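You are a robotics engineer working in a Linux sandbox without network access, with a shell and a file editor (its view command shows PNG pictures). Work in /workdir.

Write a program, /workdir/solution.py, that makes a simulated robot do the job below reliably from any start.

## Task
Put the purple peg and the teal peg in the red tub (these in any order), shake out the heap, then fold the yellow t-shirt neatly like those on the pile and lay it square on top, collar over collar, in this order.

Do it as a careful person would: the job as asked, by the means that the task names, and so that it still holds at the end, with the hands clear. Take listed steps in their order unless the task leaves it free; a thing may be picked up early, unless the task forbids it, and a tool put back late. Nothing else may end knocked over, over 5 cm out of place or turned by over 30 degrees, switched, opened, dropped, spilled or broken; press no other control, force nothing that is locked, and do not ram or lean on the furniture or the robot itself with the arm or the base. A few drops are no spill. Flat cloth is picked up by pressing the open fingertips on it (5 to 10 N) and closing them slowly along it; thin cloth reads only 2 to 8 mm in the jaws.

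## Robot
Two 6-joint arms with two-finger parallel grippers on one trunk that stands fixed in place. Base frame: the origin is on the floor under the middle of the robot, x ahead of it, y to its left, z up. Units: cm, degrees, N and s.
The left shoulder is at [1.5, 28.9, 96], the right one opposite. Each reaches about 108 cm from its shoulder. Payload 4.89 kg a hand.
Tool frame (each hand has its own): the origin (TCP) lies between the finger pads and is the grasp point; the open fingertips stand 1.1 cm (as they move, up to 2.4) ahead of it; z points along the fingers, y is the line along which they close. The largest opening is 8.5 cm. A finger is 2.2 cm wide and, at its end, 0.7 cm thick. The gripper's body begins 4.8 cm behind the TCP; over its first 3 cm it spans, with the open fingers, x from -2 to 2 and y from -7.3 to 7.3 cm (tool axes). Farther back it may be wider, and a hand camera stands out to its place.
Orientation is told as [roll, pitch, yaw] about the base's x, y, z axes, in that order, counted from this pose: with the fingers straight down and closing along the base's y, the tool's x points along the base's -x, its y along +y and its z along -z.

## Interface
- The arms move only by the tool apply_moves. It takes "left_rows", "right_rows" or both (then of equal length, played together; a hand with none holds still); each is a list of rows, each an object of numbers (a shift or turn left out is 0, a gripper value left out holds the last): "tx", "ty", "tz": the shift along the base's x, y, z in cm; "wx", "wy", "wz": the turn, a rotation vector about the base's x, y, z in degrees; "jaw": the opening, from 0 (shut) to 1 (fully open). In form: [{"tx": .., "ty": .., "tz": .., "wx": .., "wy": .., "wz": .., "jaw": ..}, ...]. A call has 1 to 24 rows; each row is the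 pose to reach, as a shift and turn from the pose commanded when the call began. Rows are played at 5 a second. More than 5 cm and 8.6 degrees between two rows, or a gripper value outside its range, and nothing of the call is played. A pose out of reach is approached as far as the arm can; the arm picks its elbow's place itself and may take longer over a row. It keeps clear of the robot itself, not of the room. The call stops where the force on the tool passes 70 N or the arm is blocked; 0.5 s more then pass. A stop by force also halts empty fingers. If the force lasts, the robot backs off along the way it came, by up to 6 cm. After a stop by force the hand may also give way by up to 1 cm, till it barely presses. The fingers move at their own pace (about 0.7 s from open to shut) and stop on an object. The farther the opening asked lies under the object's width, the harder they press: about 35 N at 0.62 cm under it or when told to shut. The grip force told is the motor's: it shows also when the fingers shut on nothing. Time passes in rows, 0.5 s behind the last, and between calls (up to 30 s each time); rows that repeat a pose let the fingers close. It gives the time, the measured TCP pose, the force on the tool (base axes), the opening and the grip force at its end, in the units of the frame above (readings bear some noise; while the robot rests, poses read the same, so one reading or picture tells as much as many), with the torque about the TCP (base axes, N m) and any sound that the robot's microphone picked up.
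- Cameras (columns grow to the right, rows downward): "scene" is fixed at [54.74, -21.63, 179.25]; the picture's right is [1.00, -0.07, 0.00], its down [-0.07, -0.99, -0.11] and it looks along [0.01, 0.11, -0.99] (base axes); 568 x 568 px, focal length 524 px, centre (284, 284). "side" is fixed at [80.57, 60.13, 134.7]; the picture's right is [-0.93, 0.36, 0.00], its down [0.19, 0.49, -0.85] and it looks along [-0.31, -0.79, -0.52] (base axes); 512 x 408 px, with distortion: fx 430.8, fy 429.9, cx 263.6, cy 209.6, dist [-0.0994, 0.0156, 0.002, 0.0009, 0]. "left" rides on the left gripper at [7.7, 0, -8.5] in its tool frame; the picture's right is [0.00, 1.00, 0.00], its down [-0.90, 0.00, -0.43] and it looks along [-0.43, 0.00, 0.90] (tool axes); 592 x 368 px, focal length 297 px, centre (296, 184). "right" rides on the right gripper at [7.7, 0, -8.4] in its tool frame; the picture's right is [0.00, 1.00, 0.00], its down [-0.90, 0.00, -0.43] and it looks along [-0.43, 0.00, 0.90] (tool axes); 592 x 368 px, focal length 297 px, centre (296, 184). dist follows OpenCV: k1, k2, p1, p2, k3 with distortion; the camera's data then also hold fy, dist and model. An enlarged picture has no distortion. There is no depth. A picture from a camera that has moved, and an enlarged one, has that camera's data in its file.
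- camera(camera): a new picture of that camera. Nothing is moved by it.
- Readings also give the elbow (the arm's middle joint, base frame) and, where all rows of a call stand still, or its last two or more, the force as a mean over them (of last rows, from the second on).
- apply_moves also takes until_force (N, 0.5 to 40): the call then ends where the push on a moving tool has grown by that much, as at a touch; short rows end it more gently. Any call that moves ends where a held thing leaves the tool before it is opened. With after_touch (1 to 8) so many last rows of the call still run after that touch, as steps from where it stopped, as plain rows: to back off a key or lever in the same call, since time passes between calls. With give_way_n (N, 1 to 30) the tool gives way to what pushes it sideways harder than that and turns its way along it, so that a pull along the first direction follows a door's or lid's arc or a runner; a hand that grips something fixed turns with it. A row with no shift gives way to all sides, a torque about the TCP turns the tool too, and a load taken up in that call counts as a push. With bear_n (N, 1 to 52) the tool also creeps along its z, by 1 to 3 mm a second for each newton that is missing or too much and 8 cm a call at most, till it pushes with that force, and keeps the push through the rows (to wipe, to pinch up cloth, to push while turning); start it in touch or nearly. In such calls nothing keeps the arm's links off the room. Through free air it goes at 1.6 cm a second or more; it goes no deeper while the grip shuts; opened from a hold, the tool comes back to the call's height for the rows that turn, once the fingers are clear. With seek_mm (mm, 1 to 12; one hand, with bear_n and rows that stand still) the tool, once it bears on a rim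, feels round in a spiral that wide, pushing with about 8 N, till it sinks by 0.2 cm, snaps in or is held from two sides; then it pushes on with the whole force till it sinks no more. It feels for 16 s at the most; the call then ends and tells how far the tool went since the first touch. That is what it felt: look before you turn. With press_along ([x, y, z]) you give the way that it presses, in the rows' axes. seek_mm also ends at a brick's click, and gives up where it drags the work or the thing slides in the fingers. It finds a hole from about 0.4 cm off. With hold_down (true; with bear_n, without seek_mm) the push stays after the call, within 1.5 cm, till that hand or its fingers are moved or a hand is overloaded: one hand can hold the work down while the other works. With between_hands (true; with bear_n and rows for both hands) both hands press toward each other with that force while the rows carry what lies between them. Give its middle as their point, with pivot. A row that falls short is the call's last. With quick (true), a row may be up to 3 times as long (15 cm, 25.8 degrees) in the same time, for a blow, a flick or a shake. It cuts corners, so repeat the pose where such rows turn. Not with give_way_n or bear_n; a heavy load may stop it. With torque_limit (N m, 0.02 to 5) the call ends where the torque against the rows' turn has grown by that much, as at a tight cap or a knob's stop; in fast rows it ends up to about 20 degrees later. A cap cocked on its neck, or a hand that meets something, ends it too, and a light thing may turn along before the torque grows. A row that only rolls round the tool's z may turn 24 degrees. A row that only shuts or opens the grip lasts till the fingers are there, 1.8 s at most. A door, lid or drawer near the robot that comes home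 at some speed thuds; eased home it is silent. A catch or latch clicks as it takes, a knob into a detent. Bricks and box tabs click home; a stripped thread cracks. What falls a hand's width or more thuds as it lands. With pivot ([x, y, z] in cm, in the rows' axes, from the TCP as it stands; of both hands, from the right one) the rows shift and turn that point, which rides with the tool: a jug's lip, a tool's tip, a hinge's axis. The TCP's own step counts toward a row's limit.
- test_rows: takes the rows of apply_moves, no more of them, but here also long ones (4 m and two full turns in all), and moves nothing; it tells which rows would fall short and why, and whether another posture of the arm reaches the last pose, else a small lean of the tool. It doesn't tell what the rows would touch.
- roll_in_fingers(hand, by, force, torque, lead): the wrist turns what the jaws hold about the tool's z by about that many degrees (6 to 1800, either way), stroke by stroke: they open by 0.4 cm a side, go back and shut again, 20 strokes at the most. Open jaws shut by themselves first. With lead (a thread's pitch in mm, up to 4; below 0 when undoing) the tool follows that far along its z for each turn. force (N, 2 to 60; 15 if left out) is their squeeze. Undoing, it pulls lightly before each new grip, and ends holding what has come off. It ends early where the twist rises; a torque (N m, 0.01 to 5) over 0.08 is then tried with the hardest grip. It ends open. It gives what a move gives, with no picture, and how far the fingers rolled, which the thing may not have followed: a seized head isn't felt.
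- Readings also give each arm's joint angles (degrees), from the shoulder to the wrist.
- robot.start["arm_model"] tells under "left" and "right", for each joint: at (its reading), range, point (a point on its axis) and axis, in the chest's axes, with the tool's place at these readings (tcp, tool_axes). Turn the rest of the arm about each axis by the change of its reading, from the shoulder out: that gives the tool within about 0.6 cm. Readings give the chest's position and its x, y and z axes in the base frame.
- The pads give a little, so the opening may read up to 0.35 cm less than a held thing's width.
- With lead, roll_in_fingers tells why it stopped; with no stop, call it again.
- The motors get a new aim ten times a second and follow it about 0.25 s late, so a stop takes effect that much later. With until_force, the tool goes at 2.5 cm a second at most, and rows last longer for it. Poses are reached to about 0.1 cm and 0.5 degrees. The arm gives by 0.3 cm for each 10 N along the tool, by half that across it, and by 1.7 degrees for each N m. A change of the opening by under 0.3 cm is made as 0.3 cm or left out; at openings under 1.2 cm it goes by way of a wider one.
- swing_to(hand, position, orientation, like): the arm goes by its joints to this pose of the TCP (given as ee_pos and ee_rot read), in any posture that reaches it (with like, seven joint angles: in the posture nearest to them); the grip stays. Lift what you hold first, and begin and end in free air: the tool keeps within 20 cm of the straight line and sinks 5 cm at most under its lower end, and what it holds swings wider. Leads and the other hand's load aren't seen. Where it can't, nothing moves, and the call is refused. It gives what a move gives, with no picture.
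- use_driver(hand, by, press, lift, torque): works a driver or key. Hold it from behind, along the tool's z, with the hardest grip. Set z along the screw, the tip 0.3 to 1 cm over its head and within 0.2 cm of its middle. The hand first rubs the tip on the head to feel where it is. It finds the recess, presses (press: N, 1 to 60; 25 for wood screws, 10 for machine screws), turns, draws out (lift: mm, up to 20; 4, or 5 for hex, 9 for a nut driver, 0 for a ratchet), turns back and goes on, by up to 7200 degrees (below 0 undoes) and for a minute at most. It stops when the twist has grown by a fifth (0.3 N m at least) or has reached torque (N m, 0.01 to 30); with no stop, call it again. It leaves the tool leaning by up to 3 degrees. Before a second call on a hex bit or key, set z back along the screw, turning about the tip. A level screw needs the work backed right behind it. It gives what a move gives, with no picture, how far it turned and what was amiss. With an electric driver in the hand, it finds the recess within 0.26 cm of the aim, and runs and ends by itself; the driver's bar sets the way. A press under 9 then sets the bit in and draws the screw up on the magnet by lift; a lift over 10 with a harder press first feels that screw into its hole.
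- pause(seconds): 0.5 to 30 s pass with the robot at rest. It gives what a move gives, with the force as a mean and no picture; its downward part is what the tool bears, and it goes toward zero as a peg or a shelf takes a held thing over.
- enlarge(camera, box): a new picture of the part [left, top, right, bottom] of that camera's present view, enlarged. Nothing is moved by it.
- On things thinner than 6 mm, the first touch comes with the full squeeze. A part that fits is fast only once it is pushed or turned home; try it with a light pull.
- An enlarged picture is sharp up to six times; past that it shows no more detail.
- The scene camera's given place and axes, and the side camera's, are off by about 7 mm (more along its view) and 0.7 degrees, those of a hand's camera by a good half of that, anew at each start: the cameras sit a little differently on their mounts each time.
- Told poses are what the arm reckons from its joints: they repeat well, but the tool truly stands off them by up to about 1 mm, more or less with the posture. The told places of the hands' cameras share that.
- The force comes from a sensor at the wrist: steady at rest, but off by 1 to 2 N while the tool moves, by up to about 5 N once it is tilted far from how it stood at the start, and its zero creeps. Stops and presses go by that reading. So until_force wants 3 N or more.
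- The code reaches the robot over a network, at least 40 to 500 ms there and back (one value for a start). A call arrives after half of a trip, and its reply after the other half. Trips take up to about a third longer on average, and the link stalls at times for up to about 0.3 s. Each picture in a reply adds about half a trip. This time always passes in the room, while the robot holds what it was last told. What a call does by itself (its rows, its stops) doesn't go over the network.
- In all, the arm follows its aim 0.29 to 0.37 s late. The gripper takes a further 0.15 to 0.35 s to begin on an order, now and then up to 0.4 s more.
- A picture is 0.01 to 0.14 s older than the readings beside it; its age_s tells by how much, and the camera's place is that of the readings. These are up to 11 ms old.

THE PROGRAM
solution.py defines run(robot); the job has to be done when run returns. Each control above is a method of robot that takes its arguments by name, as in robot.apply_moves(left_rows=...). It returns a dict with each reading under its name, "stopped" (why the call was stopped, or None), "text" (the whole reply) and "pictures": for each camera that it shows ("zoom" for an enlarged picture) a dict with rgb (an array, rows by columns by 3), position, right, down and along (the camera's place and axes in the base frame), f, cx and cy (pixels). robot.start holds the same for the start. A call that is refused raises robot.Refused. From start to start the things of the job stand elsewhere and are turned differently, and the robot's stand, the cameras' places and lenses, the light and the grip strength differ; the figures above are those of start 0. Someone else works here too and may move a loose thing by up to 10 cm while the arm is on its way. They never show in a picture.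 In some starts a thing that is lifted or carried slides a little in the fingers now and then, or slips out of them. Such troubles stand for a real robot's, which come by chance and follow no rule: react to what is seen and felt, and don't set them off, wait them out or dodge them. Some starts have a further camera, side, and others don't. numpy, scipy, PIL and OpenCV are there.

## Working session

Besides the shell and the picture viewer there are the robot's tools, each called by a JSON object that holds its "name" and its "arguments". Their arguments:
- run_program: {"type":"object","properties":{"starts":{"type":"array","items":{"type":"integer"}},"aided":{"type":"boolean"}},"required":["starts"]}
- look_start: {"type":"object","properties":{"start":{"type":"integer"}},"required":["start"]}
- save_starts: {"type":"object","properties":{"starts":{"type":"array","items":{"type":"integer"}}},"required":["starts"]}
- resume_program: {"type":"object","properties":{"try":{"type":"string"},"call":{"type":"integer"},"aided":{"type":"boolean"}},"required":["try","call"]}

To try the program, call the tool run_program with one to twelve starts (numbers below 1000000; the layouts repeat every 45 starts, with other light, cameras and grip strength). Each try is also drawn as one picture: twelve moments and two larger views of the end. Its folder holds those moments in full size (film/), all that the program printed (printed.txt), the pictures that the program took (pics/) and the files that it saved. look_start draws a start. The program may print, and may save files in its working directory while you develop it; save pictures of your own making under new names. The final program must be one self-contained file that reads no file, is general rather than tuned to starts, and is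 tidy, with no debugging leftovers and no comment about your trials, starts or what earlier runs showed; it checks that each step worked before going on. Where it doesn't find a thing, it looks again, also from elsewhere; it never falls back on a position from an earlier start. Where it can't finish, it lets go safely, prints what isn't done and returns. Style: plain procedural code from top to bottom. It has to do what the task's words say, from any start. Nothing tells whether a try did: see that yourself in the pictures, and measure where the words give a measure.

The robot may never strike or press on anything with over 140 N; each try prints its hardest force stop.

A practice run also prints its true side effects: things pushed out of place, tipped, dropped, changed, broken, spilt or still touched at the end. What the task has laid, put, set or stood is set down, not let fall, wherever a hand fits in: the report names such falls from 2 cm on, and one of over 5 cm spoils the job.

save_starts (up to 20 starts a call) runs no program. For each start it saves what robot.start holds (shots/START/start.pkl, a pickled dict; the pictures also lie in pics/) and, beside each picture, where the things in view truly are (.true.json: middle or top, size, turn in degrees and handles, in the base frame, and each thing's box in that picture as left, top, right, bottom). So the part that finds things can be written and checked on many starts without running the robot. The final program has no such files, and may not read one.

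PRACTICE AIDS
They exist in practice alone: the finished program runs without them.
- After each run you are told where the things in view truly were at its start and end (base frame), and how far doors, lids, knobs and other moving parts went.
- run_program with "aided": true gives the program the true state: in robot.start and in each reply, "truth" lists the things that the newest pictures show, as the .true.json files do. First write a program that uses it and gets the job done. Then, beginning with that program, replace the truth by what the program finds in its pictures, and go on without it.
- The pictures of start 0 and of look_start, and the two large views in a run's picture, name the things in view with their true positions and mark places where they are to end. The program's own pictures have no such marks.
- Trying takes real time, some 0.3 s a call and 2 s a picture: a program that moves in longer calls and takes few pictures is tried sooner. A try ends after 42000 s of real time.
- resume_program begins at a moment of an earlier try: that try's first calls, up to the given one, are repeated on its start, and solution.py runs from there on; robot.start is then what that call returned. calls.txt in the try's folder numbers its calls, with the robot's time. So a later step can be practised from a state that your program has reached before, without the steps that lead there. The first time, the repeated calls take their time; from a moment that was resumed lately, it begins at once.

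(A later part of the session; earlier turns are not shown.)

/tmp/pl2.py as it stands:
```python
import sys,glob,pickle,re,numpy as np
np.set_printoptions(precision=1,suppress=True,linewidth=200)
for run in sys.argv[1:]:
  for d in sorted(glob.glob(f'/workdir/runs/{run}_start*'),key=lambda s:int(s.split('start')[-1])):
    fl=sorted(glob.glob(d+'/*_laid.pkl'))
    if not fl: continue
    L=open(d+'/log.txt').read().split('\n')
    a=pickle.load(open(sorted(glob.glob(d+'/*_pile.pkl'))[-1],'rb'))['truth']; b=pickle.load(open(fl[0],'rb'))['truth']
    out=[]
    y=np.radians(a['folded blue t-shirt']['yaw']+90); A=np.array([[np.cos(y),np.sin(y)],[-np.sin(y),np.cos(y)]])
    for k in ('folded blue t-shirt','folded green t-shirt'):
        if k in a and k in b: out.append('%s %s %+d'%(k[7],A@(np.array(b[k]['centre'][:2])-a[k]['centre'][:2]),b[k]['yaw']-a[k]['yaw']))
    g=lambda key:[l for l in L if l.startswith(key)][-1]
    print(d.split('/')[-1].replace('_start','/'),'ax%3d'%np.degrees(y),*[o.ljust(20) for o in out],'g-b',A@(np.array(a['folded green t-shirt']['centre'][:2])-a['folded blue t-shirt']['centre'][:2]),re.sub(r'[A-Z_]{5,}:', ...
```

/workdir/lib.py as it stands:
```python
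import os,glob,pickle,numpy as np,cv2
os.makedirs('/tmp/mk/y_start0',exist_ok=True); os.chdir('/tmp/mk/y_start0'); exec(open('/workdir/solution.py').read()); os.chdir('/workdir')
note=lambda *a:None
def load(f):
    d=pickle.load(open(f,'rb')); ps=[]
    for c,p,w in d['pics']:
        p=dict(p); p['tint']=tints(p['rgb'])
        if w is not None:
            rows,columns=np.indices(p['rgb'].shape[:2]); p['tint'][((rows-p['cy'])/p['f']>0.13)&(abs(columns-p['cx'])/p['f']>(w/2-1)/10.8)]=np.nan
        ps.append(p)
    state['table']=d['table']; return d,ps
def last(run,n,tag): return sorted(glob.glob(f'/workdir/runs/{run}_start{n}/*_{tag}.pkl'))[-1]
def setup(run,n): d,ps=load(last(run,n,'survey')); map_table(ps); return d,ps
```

View /workdir/pics/m.png

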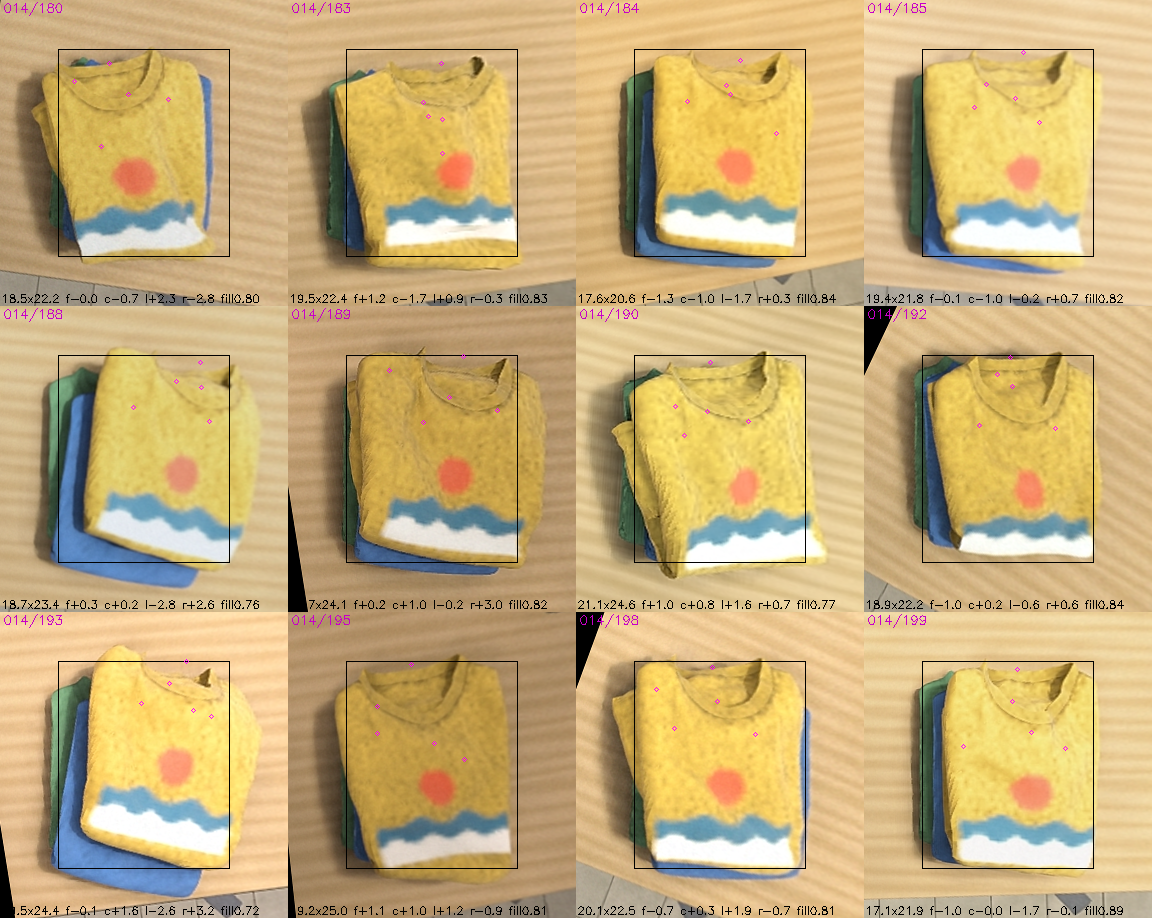

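```bash
cd /workdir; cat src/v13.py; python3 /tmp/pl2.py 012 013; python3 score.py 013
```

```text
VARIANTS = {n: dict(FLIP=f, DRAG_LIFT=l, CORNER_TWIST=t, LENGTH_MARGIN=1.2 if f != 'H' else 0.5) for n, f, l, t in [
    (139, 'C', 10., 0.), (152, 'C', 14., 90.), (149, 'C', 6., 40.), (135, 'H', 6., 90.), (136, 'H', 10., 40.), (138, 'H', 14., 90.),
    (142, 'H', 20., 40.), (145, 'H', 10., 0.), (146, 'H', 10., 90.), (137, 'F', 14., 40.), (144, 'F', 6., 0.), (141, 'F', 14., 0.)]}
VARIANTS[138]['SIDE_STATION'] = 5.5; VARIANTS[146]['SIDE_STATION'] = 6.5
012/91 ax 44 b [-3.3 -1.1] -10    g [-0.8 -0.6] -3     g-b [1.1 0.2] {40 2.5 PAT:True 3}          | path miss 0.7967 slant 32.27 6.585 reach 100.1 real 6385
012/92 ax 57 b [0. 0.] +0         g [0. 0.] +0         g-b [1.3 1. ] {0 4.5 PAT:True 6}           | path miss 0.5672 slant 26.43 17.11 reach 102 real 6689
012/93 ax 36 b [-0.4 -0.4] -1     g [0. 0.] -1         g-b [ 1.  -0.2] {40 4.5 PAT:True 3}          | path miss 4.777 slant 39.88 30.63 reach 105.5 real 6736
012/96 ax 44 b [-20.2  -1.5] -45  g [-5.3 -2.2] -12    g-b [1.  0.2] {40 2.5 PAT:True 6}          | path miss 0.7476 slant 35.04 9.024 reach 101.3 real 6260
012/100 ax 61 b [-0.6 -0.4] +1     g [0. 0.] +0         g-b [0.9 1.1] {0 2.5 PAT:True 6}           | path miss 2.321 slant 33.38 13.16 reach 105.5 real 7029
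012/101 ax 36 b [-6.6 -6.1] -19    g [-1.3 -1.9] -3     g-b [ 1.  -0.1] {40 2.5 PAT:True 3}          | path miss 13.78 slant 55.93 54.97 reach 105.5 real 6418
012/104 ax 23 b [0. 0.] +0         g [0. 0.] +0         g-b [0.6 0.7] {0 4.5 PAT:True 3}           | path miss 0.9548 slant 33.84 32.19 reach 105.2 real 6512
012/107 ax 57 b [-1.8 -1.2] -3     g [-0.7 -0.4] -1     g-b [1.3 1. ] {40 4.5 PAT:True 6}          | path miss 0.6596 slant 28.48 14.37 reach 95.16 real 5840
013/135 ax 53 b [-0.1 -0.1] +0     g [0. 0.] +0         g-b [1.3 0.7] {FLIP:H 6 90 0.5}            | path miss 0.812 slant 36.24 11.66 reach 96.77 real 8793
013/136 ax 44 b [0. 0.] +0         g [0. 0.] +0         g-b [1.1 0.2] {FLIP:H 10 40 0.5}           | path miss 0.9899 slant 32.82 16.8 reach 97.44 real 8931
013/137 ax 57 b [0. 0.] +0         g [0. 0.] +0         g-b [1.3 1. ] {FLIP:F 14 40 1.2}           | path miss 0.6248 slant 26.27 14.56 reach 103.3 real 8723
013/138 ax 36 b [-0.1 -0.1] +0     g [0. 0.] +0         g-b [ 1.  -0.2] {FLIP:H 14 90 0.5 5.5}       | path miss 1.826 slant 35.45 33.96 reach 105.5 real 8562
013/139 ax 33 b [0. 0.] +0         g [0. 0.] +0         g-b [0.9 0.1] {FLIP:C 10 0 1.2}            | path miss 1.081 slant 42.75 11.25 reach 95.06 real 7392
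013/141 ax 44 b [-0.1 -0.1] +0     g [-0.1 -0.1] +0     g-b [1.  0.2] {FLIP:F 14 0 1.2}            | path miss 0.68 slant 27.99 14.6 reach 99.93 real 7806
013/142 ax 44 b [0. 0.] +0         g [0. 0.] +0         g-b [1.1 0.2] {FLIP:H 20 40 0.5}           | path miss 0.951 slant 33.93 16.11 reach 92.93 real 8840
013/144 ax 38 b [0. 0.] +0         g [0. 0.] +0         g-b [ 1.1 -0.2] {FLIP:F 6 0 1.2}             | path miss 0.9692 slant 30.96 29.49 reach 99.54 real 7957
013/145 ax 56 b [0. 0.] +0         g [0. 0.] +0         g-b [1.1 1.4] {FLIP:H 10 0 0.5}            | path miss 4.415 slant 53.46 24.97 reach 105.5 real 8280
013/146 ax 36 b [0. 0.] +0         g [0. 0.] +0         g-b [ 1.  -0.1] {FLIP:H 10 90 0.5 6.5}       | path miss 5.068 slant 48.51 46.93 reach 105.5 real 8146
013/152 ax 57 b [0. 0.] +0         g [0. 0.] +0         g-b [1.3 1. ] {FLIP:C 14 90 1.2}           | path miss 0.9753 slant 37.36 10.16 reach 93.35 real 7846
013 135  22.3x21.2 f-1.0 c-0.7 l+0.9 r+2.5 fill0.84 own 20.7x22.0 a-4 fill 0.85 out 1.7 neck [ 6.4 -3.9] (1.6, 4.2) seen pile off [-0.7 -0.2] 0.6
013 136  21.8x21.4 f-1.2 c-0.3 l+2.7 r+0.2 fill0.83 own 21.1x21.6 a-2 fill 0.83 out 1.5 neck [ 7.8 -3.3] (1.9, 4.2) seen pile off [-0.9 -0. ] 0.9
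013 137  19.5x24.9 f+0.3 c+1.7 l-1.1 r+1.6 fill0.78 own 21.4x21.8 a-11 fill 0.79 out 2.1 neck [12.4 -4. ] (-2.8, 4.1) seen pile off [-0.3 -0.5] 0.5
013 138  17.7x28.8 f-2.6 c+8.5 l-4.5 r+3.4 fill0.61 own 15.4x29.3 a+21 fill 0.67 out 2.1 neck [0.3 2.8] (2.1, 6.7) seen pile off [-0.1 -0.1] 0.7
013 139  22.8x21.6 f-1.3 c-0.0 l+2.4 r+1.6 fill0.75 own 20.0x21.2 a+8 fill 0.84 out 2.1 neck [9.8 1.5] (1.4, 5.2) seen pile off [-0.6 -0.2] 0.5
013 141  22.3x21.8 f-1.5 c+0.4 l+2.2 r+1.2 fill0.79 own 21.6x21.9 a+1 fill 0.80 out 2.0 neck [12.  -1.5] (-1.5, 4.5) seen pile off [-0.1 -0.4] 0.9
013 142  26.8x21.1 f-1.7 c-0.0 l+6.4 r+1.4 fill0.73 own 19.2x26.5 a-17 fill 0.79 out 2.0 neck [ 6.5 -4.3] (1.2, 4.1) seen pile off [-0.4 -0.1] 1.4
013 144  24.6x23.4 f+2.0 c-1.5 l+6.0 r-0.2 fill0.80 own 22.9x24.5 a-2 fill 0.81 out 2.3 neck [ 9.5 -0. ] (0.1, 3.5) seen pile off [-0.8  0.1] 0.7
013 145  28.8x21.3 f+0.5 c-2.1 l+7.3 r+2.6 fill0.76 own 20.3x27.3 a+7 fill 0.82 out 2.4 neck [ 5.1 -7.9] (0.1, 5.1) seen pile off [-0.5  0. ] 0.6
013 146  23.4x22.8 f-1.0 c+1.0 l+2.7 r+1.8 fill0.77 own 22.3x22.5 a+9 fill 0.80 out 2.1 neck [ 6.5 -1.5] (1.4, 5.6) seen pile off [-0.8  0.1] 0.4
149 -
013 152  21.4x26.1 f+0.9 c+2.3 l+1.1 r+1.4 fill0.75 own 20.7x25.4 a-22 fill 0.77 out 1.9 neck [ 9.5 -5.1] (0.1, 5.1) seen pile off [-0.5  0.1] 0.3
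```

View /workdir/pics/m.png

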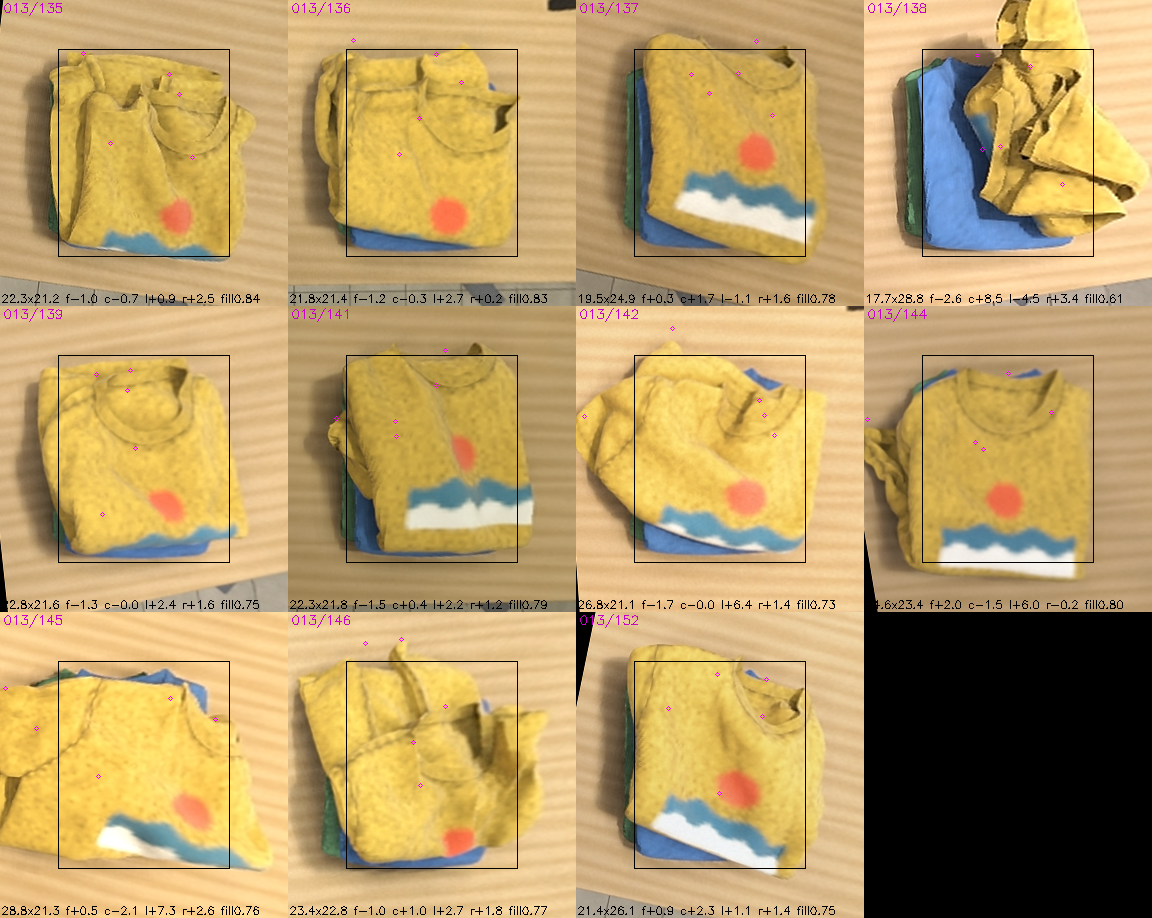

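```bash
cd /workdir; python3 /tmp/path.py 013 014 2>&1 | cut -c1-260
```

```text
013/139  [-5.2 -7.6] model a56 da+1.1 centre r8.6+1.6 a59 da-1.2 neck r17.6+1.1 a27 da+2.9 turn -145 blue [0. 0.] 0.0 end [-6.4 -7.8] [15.4 15.2] c [-1.   0.9]
013/141  [-7.4 -6.8] model a43 da+0.7 centre r9.6+1.9 a46 da-4.3 neck r20.5+0.5 a16 da-0.5 turn -77 blue [-0.1 -0.1] 0.0 end [-8.1 -7.4] [15.5 15.4] c [0.4 0.4]
013/144  [-10.   -8.2] model a39 da+1.0 centre r11.6+1.5 a46 da+4.9 neck r21.5+0.9 a15 da+5.6 turn -94 blue [0. 0.] 0.0 end [-11.3  -8.3] [ 3.  14.3] c [-3.1  1.9]
014/180  [-8.7 -5.6] model a33 da+0.7 centre r9.5+1.5 a39 da+3.0 neck r21.1+0.7 a20 da+5.9 turn -74 blue [0. 0.] 0.0 end [-9.6 -5.7] [10.9 10.2] c [-1.5  1.6]
014/183  [-8.  -5.4] model a34 da+8.6 centre r8.6+0.7 a36 da-0.4 neck r19.8+0.2 a9 da+3.8 turn -86 blue [-0.1 -0.1] 0.0 end [-9.5 -5.7] [22.9 10.4] c [-2.  -0.3]
014/184  [-9.  -5.3] model a30 da+1.6 centre r8.8+1.2 a39 da-12.8 neck r20.4-0.1 a15 da-6.8 turn -94 blue [-2.4 -0.4] -6.0 end [-9.8 -5.2] [ 6.  13.4] c [-0.9 -0.8]
014/185  [-9.  -5.8] model a33 da+1.2 centre r9.9+1.5 a36 da-3.7 neck r21.7+0.2 a12 da-1.3 turn -79 blue [-2.  -0.8] -7.0 end [-10.3  -6.2] [16.7 10. ] c [-0.7  0. ]
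014/188  [-9.3 -6. ] model a33 da+1.3 centre r9.9+1.5 a36 da-20.3 neck r21.0+0.3 a14 da-15.2 turn -81 blue [-2.8 -0.4] -11.0 end [-10.5  -6. ] [ 7.7 14.9] c [ 0.4 -2.9]
014/189  [-8.8 -6.8] model a38 da+0.8 centre r10.6+1.2 a42 da-8.3 neck r22.1-0.6 a16 da-5.8 turn -84 blue [-1.5 -0.9] -6.0 end [-9.7 -7.5] [ 8.5 14.4] c [ 0.  -0.8]
014/190  [-7.4 -5.7] model a38 da+5.3 centre r8.5+1.5 a45 da+1.8 neck r20.2+0.4 a18 da+3.8 turn -70 blue [-0.9 -0.8] 0.0 end [-8.3 -6.6] [37.4  9.9] c [-1.6  0.8]
014/192  [-7.2 -5.6] model a38 da+0.4 centre r7.3+2.0 a48 da-13.3 neck r17.4+2.6 a18 da-2.9 turn -52 blue [0. 0.] 0.0 end [-8.  -5.9] [24.1 -0.7] c [-0.4 -0.5]
014/193  [-9.1 -6.2] model a34 da+0.9 centre r9.1+2.6 a40 da-21.2 neck r20.9+0.8 a16 da-11.8 turn -90 blue [-2.6 -0.5] -13.0 end [-10.   -6.5] [ 4.1 14.4] c [ 1.  -2.5]
014/195  [-8.9 -5.6] model a32 da+1.5 centre r8.9+1.4 a42 da-2.1 neck r21.7+1.0 a18 da+2.0 turn -90 blue [-0.1 -0.2] 0.0 end [-9.9 -6.1] [10.5 14. ] c [-2.2  0.7]
014/198  [-8.4 -6.2] model a36 da+0.5 centre r10.0+2.0 a47 da-4.6 neck r21.3+0.0 a20 da+0.1 turn -55 blue [-2.2 -1.5] -2.0 end [-9.1 -6.8] [21.7  4.8] c [-0.4  1.4]
014/199  [-8.2 -5.3] model a33 da+0.8 centre r8.5+0.3 a42 da-6.0 neck r20.7-0.7 a16 da-3.6 turn -86 blue [-1.1 -0.5] -3.0 end [-8.8 -5.8] [3.4 4.6] c [-1.7 -0.6]
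```

View /workdir/pics/m.png

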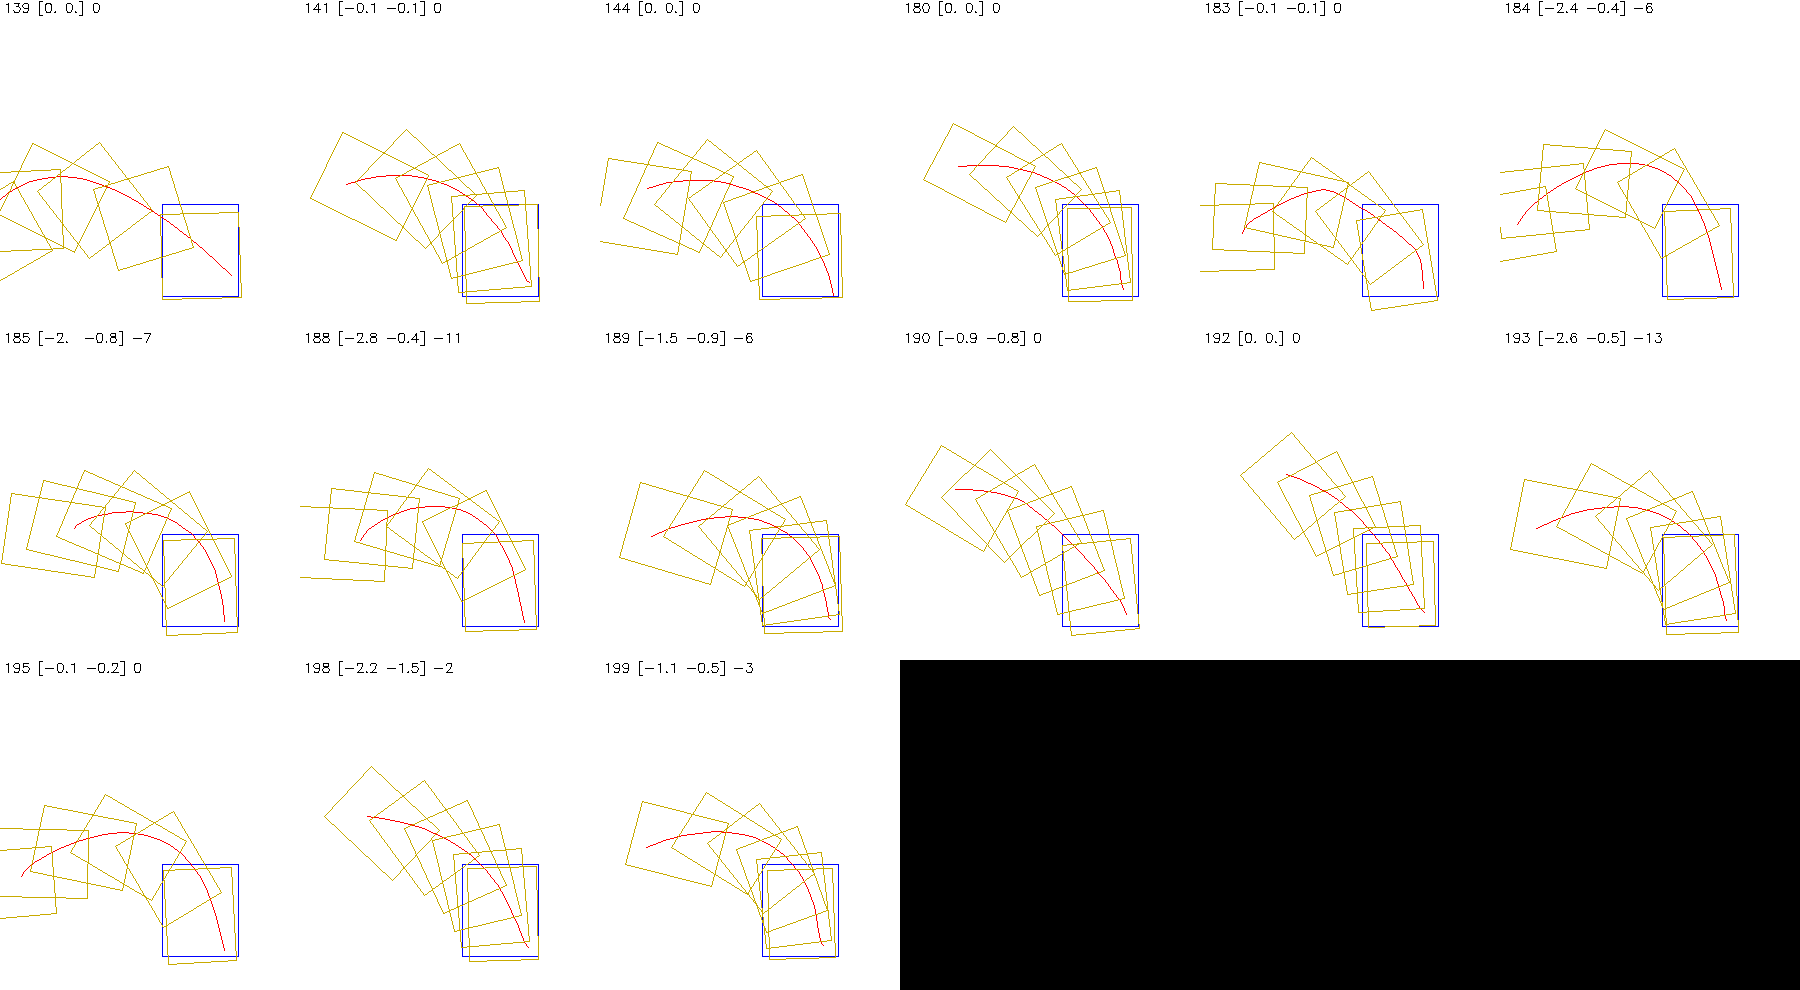

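```bash
cd /workdir; cat /tmp/crop.py; python3 /tmp/crop.py 014; for n in 188 193 195; do grep -n -A12 '^drag ' runs/014_start$n/log.txt | cut -c1-420; echo; done
```

```text
import sys,glob,pickle,cv2,numpy as np
sys.path.insert(0,'/workdir'); from ortho import sheet
ims=[]
for d in sorted(glob.glob(f'/workdir/runs/{sys.argv[1]}_start*'),key=lambda s:int(s.split('start')[-1])):
    if len(sys.argv)>2 and d.split('start')[-1] not in sys.argv[2].split(','): continue
    for f in sorted(glob.glob(d+'/*_laid.pkl'))[-1:]:
        D=pickle.load(open(f,'rb'))
        for c,p,w in D['pics']:
            r=np.r_[D['pile']['middle'],79.5]-p['position']; z=r@p['along']; u=p['cx']+p['f']*(r@p['right'])/z; v=p['cy']+p['f']*(r@p['down'])/z
            s=9.0*z/p['f']; M=np.array([[s,0,150-s*u],[0,s,135-s*v]]); im=cv2.warpAffine(p['rgb'],M,(300,270),flags=cv2.INTER_CUBIC)
            im=cv2.rotate(im,cv2.ROTATE_180); cv2.putText(im,d.split('start')[-1],(3,12),0,.42,(200,0,200)); ims.append(im)
sheet(ims,6)
134:drag [-9.3 -6. ] [ 95.8 -58.3] 16.83
135-path miss 1.299 slant 41.5 24.01 reach 99.74
136-goals {right:[101.7 -24.3  82.6  30.6  16.6   6.7   0. ]} {right:[104.9 -40.2  84.   -2.4  22.4  12.9   0. ]} {right:[ 95.8 -58.3  79.2 -41.3   7.2  14.8   0. ]}
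137-  . draw_onto_pile<persist n24  clk 261.8 real 9088 | [ 52.   36.  112.    0.1   0.2  -0.1] F[ 0.1 -0.5  0.1] w8.48 | [104.4 -41.7  84.2  -6.1  21.   13.5] F[ 0.6  1.  -1.3] w0.40  
138-  . draw_onto_pile<persist n12  clk 264.9 real 9467 | [ 52.   36.  112.    0.1   0.2  -0.1] F[-1.  -0.6  0.1] w8.48 | [ 95.8 -58.3  79.5 -41.5   7.7  14.9] F[0.6 1.  0.5] w0.40  
139-  . release<draw_onto_pile n1  clk 266.3 real 9614 | [ 52.   36.  112.    0.1   0.2  -0.1] F[-0.7 -0.6  0.2] w8.48 | [ 95.8 -58.2  79.3 -41.5   7.6  14.9] F[ 0.3 -0.3 -0.7] w4.00  
140-  . release<draw_onto_pile n9  clk 269.6 real 9811 | [ 51.9  36.  112.1   0.1   0.2  -0.1] F[-0.3 -0.4  0.4] w8.48 | [ 95.3 -60.9  84.3 -41.2   7.8  -0.2] F[ 0.6  0.  -1.2] w4.00  
141-  . travel<pile_pictures n8  clk 272.1 real 9829 | [ 51.9  36.  112.1   0.2   0.2  -0.1] F[-0.3 -0.1  0.2] w8.48 | [ 91.4 -40.4 104.4 -45.3   6.8  -6.5] F[-0.2  0.2 -0.8] w8.51  
142-  . travel<pile_pictures n11  clk 275.1 real 9851 | [ 52.   35.9 112.1   0.1   0.2  -0.1] F[-0.6  0.3  0. ] w8.48 | [ 90.7 -52.9 104.4  38.8   6.9   6.1] F[ 0.3 -0.2 -0.9] w8.51  
143-laid {origin:[ 92.9 -55.9] axis:<44.8> width:17.29 length:20.48 middle:[100.2 -48.7] sides:[8.912 9.116] area:326.6} off [ 0.2 -2.7]
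144-TRUTH laid {centre:[101 -48.2 79.4] top_z:81.4 own_corners:[[107.1 -42.6 78.3] [108.7 -45 79.4] [101.6 -41.5 79.7] [106.8 -48.4 79.6]] lies_open:0.26 neck:[110.5 -43 76.3]}

150:drag [-9.1 -6.2] [ 95.6 -54.3] 16.82
151-path miss 0.8769 slant 35.17 9.85 reach 101.7
152-goals {right:[106.3 -36.2  83.6 -11.7  24.2  13.8   0. ]} {right:[100.5 -48.2  83.6 -37.5  10.8  10.    0. ]} {right:[ 95.6 -54.3  78.8 -50.1   4.1  14.4   0. ]}
153-  . draw_onto_pile<persist n24  clk 290 real 8819 | [ 52.   36.1 112.   -0.2  -0.   -0.1] F[ 0.9 -0.2  0.3] w8.51 | [105.4 -38.8  83.6 -16.6  20.6  14.3] F[ 0.   0.1 -1.7] w0.48  
154-  . draw_onto_pile<persist n11  clk 293.7 real 9316 | [ 52.   36.  112.   -0.2  -0.   -0.1] F[ 0.9 -0.7  0.7] w8.51 | [ 95.5 -54.3  79.1 -49.9   4.1  14.4] F[2.  1.4 4.3] w0.35  
155-  . release<draw_onto_pile n1  clk 296.2 real 9561 | [ 52.   36.  112.   -0.2  -0.   -0.1] F[ 1.  -0.6  0.3] w8.51 | [ 95.5 -54.3  79.1 -49.9   4.2  14.5] F[ 0.  -0.2 -0.5] w3.97  
156-  . release<draw_onto_pile n3  clk 297.6 real 9646 | [ 52.   36.  112.   -0.2  -0.   -0.1] F[ 0.5 -0.3  0. ] w8.51 | [ 94.7 -56.9  83.8 -50.    4.2  14.5] F[-0.4 -0.4 -0.3] w3.97  
157-  . travel<pile_pictures n8  clk 300.9 real 9668 | [ 52.1  36.1 112.   -0.2  -0.   -0.1] F[0.5 0.  0. ] w8.51 | [ 92.3 -37.3 104.3 -42.9   6.6  -6.1] F[ 0.4 -0.2 -0.7] w8.51  
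158-  . travel<pile_pictures n11  clk 305 real 9701 | [ 52.   36.1 112.   -0.2  -0.   -0.1] F[ 0.7 -1.   0.2] w8.51 | [ 92.1 -49.6 104.3  41.2   6.8   6. ] F[-0.5 -0.6 -0.4] w8.51  
159-laid {origin:[ 92.6 -50.4] axis:<32.0> width:17.88 length:21.23 middle:[101.6 -44.8] sides:[9.485 9.407] area:338.5} off [ 1.  -2.6]
160-TRUTH laid {centre:[101.7 -44.4 79.4] top_z:82 own_corners:[[108.3 -39.7 78.2] [107.6 -43.6 78.8] [104.6 -38.6 80] [108.2 -45.6 79.4]] lies_open:0.28 neck:[111.4 -39.6 75.7]}

137:drag [-8.9 -5.6] [ 94.3 -64.6] 16.59
138-path miss 1.501 slant 37.21 23.2 reach 102.5
139-goals {right:[104.4 -27.   81.4  22.6  17.7  18.6   0. ]} {right:[107.6 -45.5  83.8  -9.8  29.3  13.9   0. ]} {right:[ 94.3 -64.6  79.  -52.8  10.3  14.    0. ]}
140-  . draw_onto_pile<persist n24  clk 266.9 real 7953 | [ 52.   36.  112.   -0.1   0.1  -0.3] F[-0.2 -0.5 -0.7] w8.53 | [108.2 -42.2  83.7  -2.7  27.6   8. ] F[-0.1  1.7 -0.6] w0.72  
141-  . draw_onto_pile<persist n15  clk 270.6 real 8240 | [ 52.   36.  112.   -0.1   0.1  -0.3] F[ 0.1 -0.8 -0.4] w8.53 | [ 94.4 -64.7  79.  -53.   10.5  14. ] F[0.8 2.  2.8] w0.72  
142-  . release<draw_onto_pile n1  clk 272.2 real 8380 | [ 52.   36.  112.   -0.1   0.1  -0.3] F[ 0.  -0.4 -0.7] w8.53 | [ 94.4 -64.7  78.9 -53.   10.4  14.1] F[-0.1  0.6  1.3] w4.00  
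143-  . release<draw_onto_pile n3  clk 273.7 real 8488 | [ 52.   36.  112.   -0.1   0.1  -0.3] F[ 0.3 -0.1 -0.8] w8.53 | [ 93.4 -67.1  84.  -53.   10.5  14. ] F[-0.8  0.6 -0.2] w4.00  
144-  . travel<pile_pictures n8  clk 276.1 real 8501 | [ 52.   36.  112.   -0.    0.1  -0.2] F[ 0.1  0.2 -0.5] w8.53 | [ 92.8 -47.4 104.4 -49.9   6.   -7. ] F[-0.2 -0.2  0. ] w8.50  
145-  . travel<pile_pictures n11  clk 279.2 real 8518 | [ 52.   36.  112.   -0.1   0.1  -0.3] F[ 0.1  0.2 -0.2] w8.53 | [ 89.3 -61.1 104.9  34.2  10.1   6.9] F[-0.3  0.8  0.1] w8.50  
146-laid {origin:[ 89.7 -61.2] axis:<40.7> width:17.33 length:22.66 middle:[ 98.3 -53.8] sides:[9.068 9.204] area:383.3} off [0.1 0.9]
147-TRUTH laid {centre:[97 -54.7 79.6] top_z:82.3 own_corners:[[101.2 -45.4 78.3] [101.4 -53 78.6] [98.7 -47.1 80.1] [101.7 -56.8 79.1]] lies_open:0.28 neck:[107.2 -45.9 78.3]}
```

View /workdir/pics/m.png

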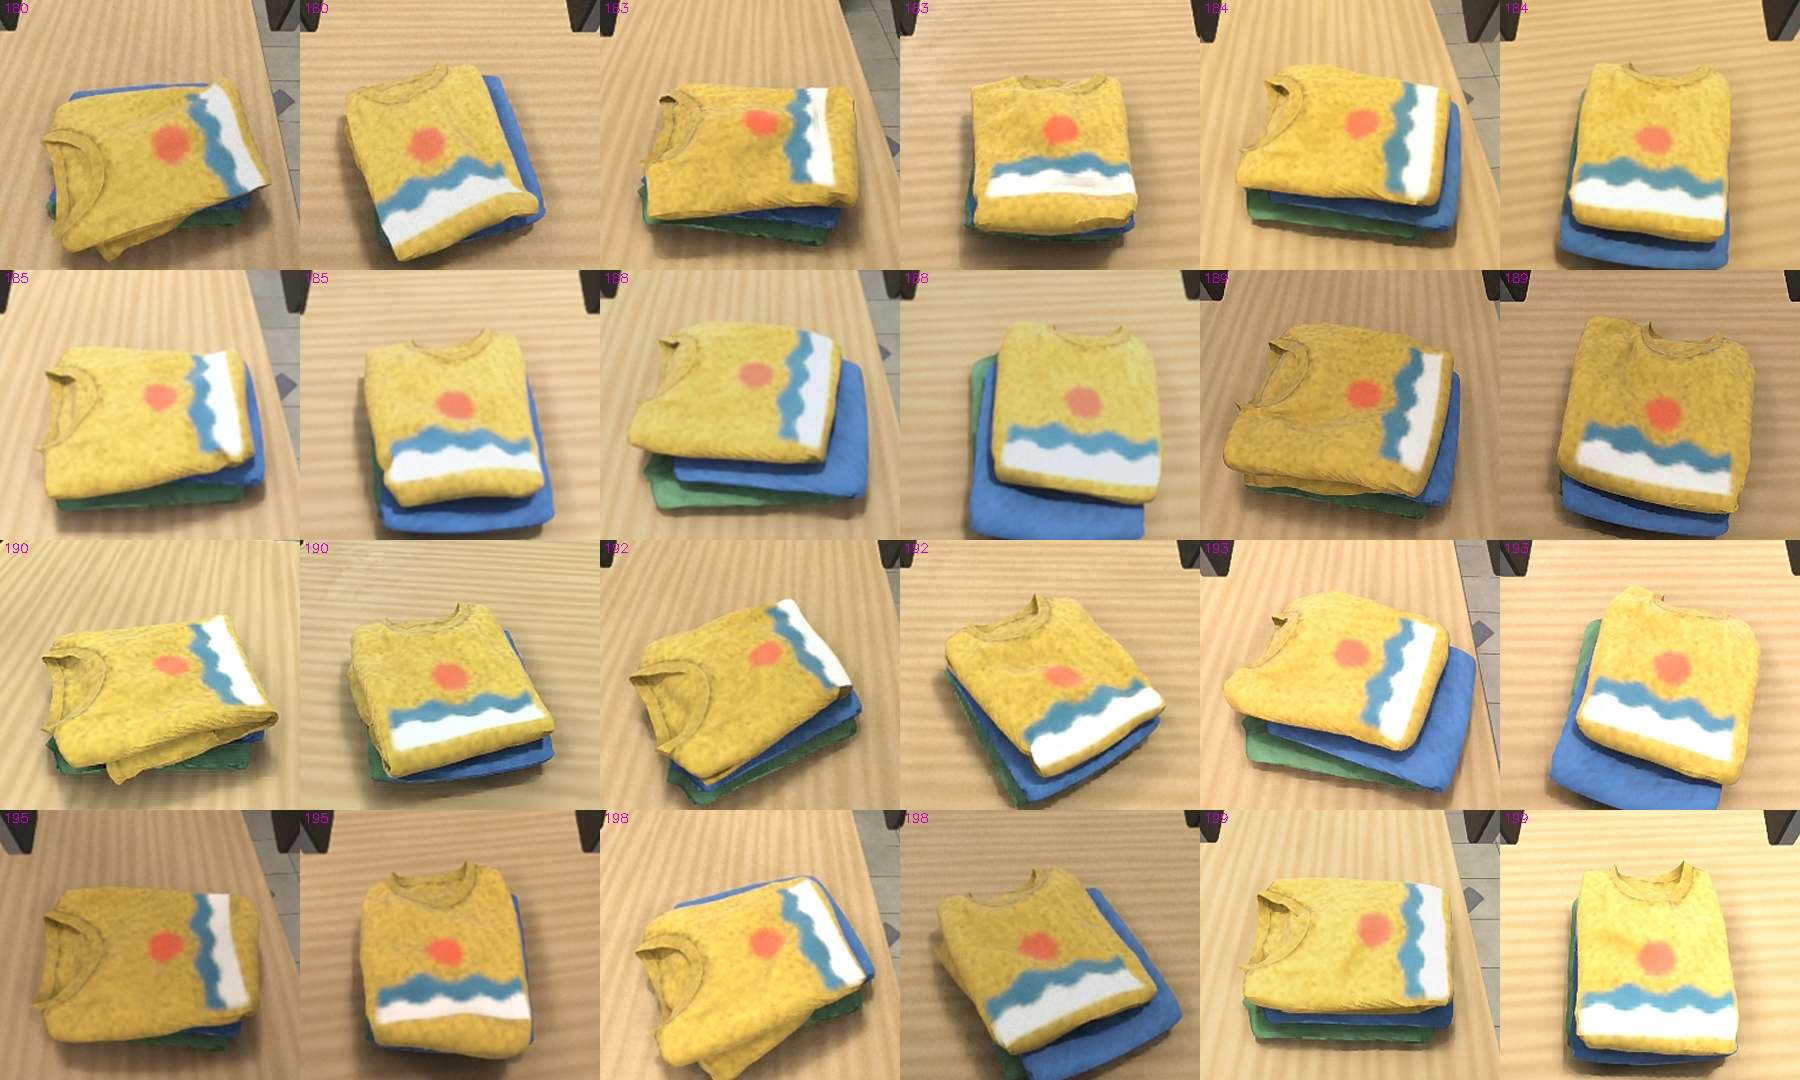

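```bash
cd /workdir; cat view.py; ls runs/013_start149; python3 view.py 6 4 38 heap,lay1,lay2 013,014 149,184,180,195 2>&1 | tail -3; grep -v '^  \.' runs/013_start149/log.txt | cut -c1-250 | tail -22
```

```text
"""view.py cols px/cm half tag[,tag] run start[,start] [cam index]: top views of the snapshots"""
import pickle,sys,glob,cv2,numpy as np
from ortho import ortho,sheet
def top(f,s,half,k=-1,c=None,z=None):
    d=pickle.load(open(f,'rb')); t=(d['truth'] or {}).get('yellow t-shirt'); tag=f.split('_')[-1][:-4]
    m=None if d['mask'] is None else np.unpackbits(d['mask']).reshape(480,600)
    if tag in('laid','pile'): c=d['pile']['middle']; z=79.5 if tag=='laid' else 78
    if c is None: c=np.argwhere(m).mean(0)/4+[20,-85] if m is not None else t['centre'][:2]
    c=np.round(c); x0,y1=c[0]-half,c[1]+half
    im=ortho(d['pics'][k][1],x0,c[0]+half,c[1]-half,y1,s,z or 74.6).copy(); px=lambda q:(int((q[0]-x0)*s),int((y1-q[1])*s))
    for x in range(int(np.ceil(x0/10)*10),int(c[0]+half),10):
        cv2.putText(im,str(x),(int((x-x0)*s)-8,10),0,.33,(0,0,255))
        for y in range(int(np.floor(y1/10)*10),int(c[1]-half),-10):
            cv2.circle(im,px((x,y)),1,(0,0,255),-1); cv2.putText(im,str(y),(0,int((y1-y)*s)+4),0,.33,(0,0,255))
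    if t:
        for q in list(t['own_corners'])+[t['neck']]: cv2.circle(im,px(q),2,(255,0,255),1)
    cv2.putText(im,f.split('start')[-1][:-4],(3,im.shape[0]-5),0,.42,(200,0,200))
    return im
def files(tags,run,starts): return [f for n in starts.split(',') for f in sorted(glob.glob(f'/workdir/runs/{run}_start{n}/*.pkl')) if f.split('_')[-1][:-4] in tags.split(',')]
if __name__=='__main__':
    cols,s,half,tags,run,starts=sys.argv[1:7]; k=int(sys.argv[7]) if len(sys.argv)>7 else -1
    if half=='raw':
        ims=[]
        for f in files(tags,run,starts):
            ps=pickle.load(open(f,'rb'))['pics']
            for c,p,_ in (ps if len(sys.argv)<8 else [ps[k]]):
                im=cv2.resize(p['rgb'],None,fx=float(s),fy=float(s),interpolation=cv2.INTER_AREA); cv2.putText(im,f.split('start')[-1][:-4]+' '+c,(3,12),0,.42,(255,0,255)); ims.append(im)
        sheet(ims,int(cols))
    else: sheet([top(f,float(s),float(half),k) for f in files(tags,run,starts)],int(cols))
01_survey.pkl
02_peg.pkl
03_tub.pkl
04_peg.pkl
05_tub.pkl
06_pegs.pkl
07_pile.pkl
08_pile.pkl
09_heap.pkl
10_site.png
11_lay1.pkl
12_site.png
13_lay2.pkl
14_side.pkl
15_side.pkl
16_troubleF.pkl
calls.txt
film
film.png
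log.txt
pics
printed.txt
solution.py
  File "/workdir/ortho.py", line 24, in sheet
    h=max(i.shape[0] for i in ims); w=max(i.shape[1] for i in ims)
ValueError: max() iterable argument is empty
collar detail 0.0188 0.0054
pile felt {origin:[ 93.1 -48.9] axis:<23.9> width:17.08 length:20.96 middle:[102.7 -44.7] sides:[8.889 8.781] area:351.1 height:3.964}
TRUTH heap {centre:[77.3 -0.5 77.2] top_z:85.1 own_corners:[[72.1 -6.5 74.1] [76.5 -0.7 74.1] [87.8 -4 74.1] [68 1 74.1]] lies_open:0.2 neck:[84.9 3.8 74.5]}
site 0.1986 [ 72. -21.] 90
ends {left:[69.3  0.4] right:[87.5 -2.6]}
TRUTH lay1 {centre:[69.6 -15.5 74.8] top_z:77.6 own_corners:[[55.6 1.2 74.8] [85.2 1.4 74.2] [91.1 -23.8 74.3] [51.5 -22.2 76]] lies_open:0.62 neck:[69.8 -10.9 74.6]}
print 8.938 0 0 0
site 0.2613 [57. -5.] 0
hem [[56.9  0.9] [85.2  1.1]] False
swing {left:[ 93.    8.8 119.   90.   35.    0.    0. ] right:[ 93.  -18.8 119.   90.   25.   10.    0. ]} {left:[59.7  8.3 75.3 90.  25.   0.   0. ] right:[ 59.7 -18.3  75.3  90.   20.    5.    0. ]} [0 0]
frame {origin:[57.9 -6.5] axis:<-0.6> width:31.55 length:42.11 middle:[79.  -6.7] sides:[20.82 22.46] area:1410}
TRUTH lay2 {centre:[79.5 -6.5 74.5] top_z:76.8 own_corners:[[57 -20.9 75.1] [57.7 8.4 74.2] [88.4 12.6 74.8] [89 -28.1 74.8]] lies_open:0.94 neck:[99 -6.1 74.4]}
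side left {left:[92.4 13.8] right:[60.5  8.9]} [58.   2.2] <89.4>
TRUTH side {centre:[79.4 -9.5 74.6] top_z:77.4 own_corners:[[57 -20.9 75.1] [57.7 -4.4 76.3] [90.1 -5.9 76.8] [89 -28.1 74.7]] lies_open:0.71 neck:[98.9 -6 74.4]}
side left {} [58.   2.2] <89.4>
first edge 8.49 88.76 17.28
side right {left:[ 60.2 -21.6] right:[ 89.4 -28.8]} [ 77.7 -15.5] <-91.2>
TRUTH side {centre:[79.4 -6.9 74.8] top_z:77.9 own_corners:[[57.5 -9.3 76.1] [57.7 -4.4 76.3] [90.2 -5.7 75.9] [89.3 -4.6 77]] lies_open:0.51 neck:[98.9 -6.1 74.4]}
side right {} [ 77.7 -15.5] <-91.2>
strip {origin:[57.2 -6.4] axis:<-1.2> width:17.1 length:42.57 middle:[78.5 -6.8] sides:[8.798 9.114] area:739.5}
TROUBLE the fingers caught no cloth
TRUTH troubleF {centre:[79.6 -6.8 74.8] top_z:78 own_corners:[[57.7 -9.3 75.9] [57.8 -4.5 76.2] [90.7 -5.7 75.9] [90.1 -4.4 76.9]] lies_open:0.51 neck:[99 -5.8 74.5]}
```

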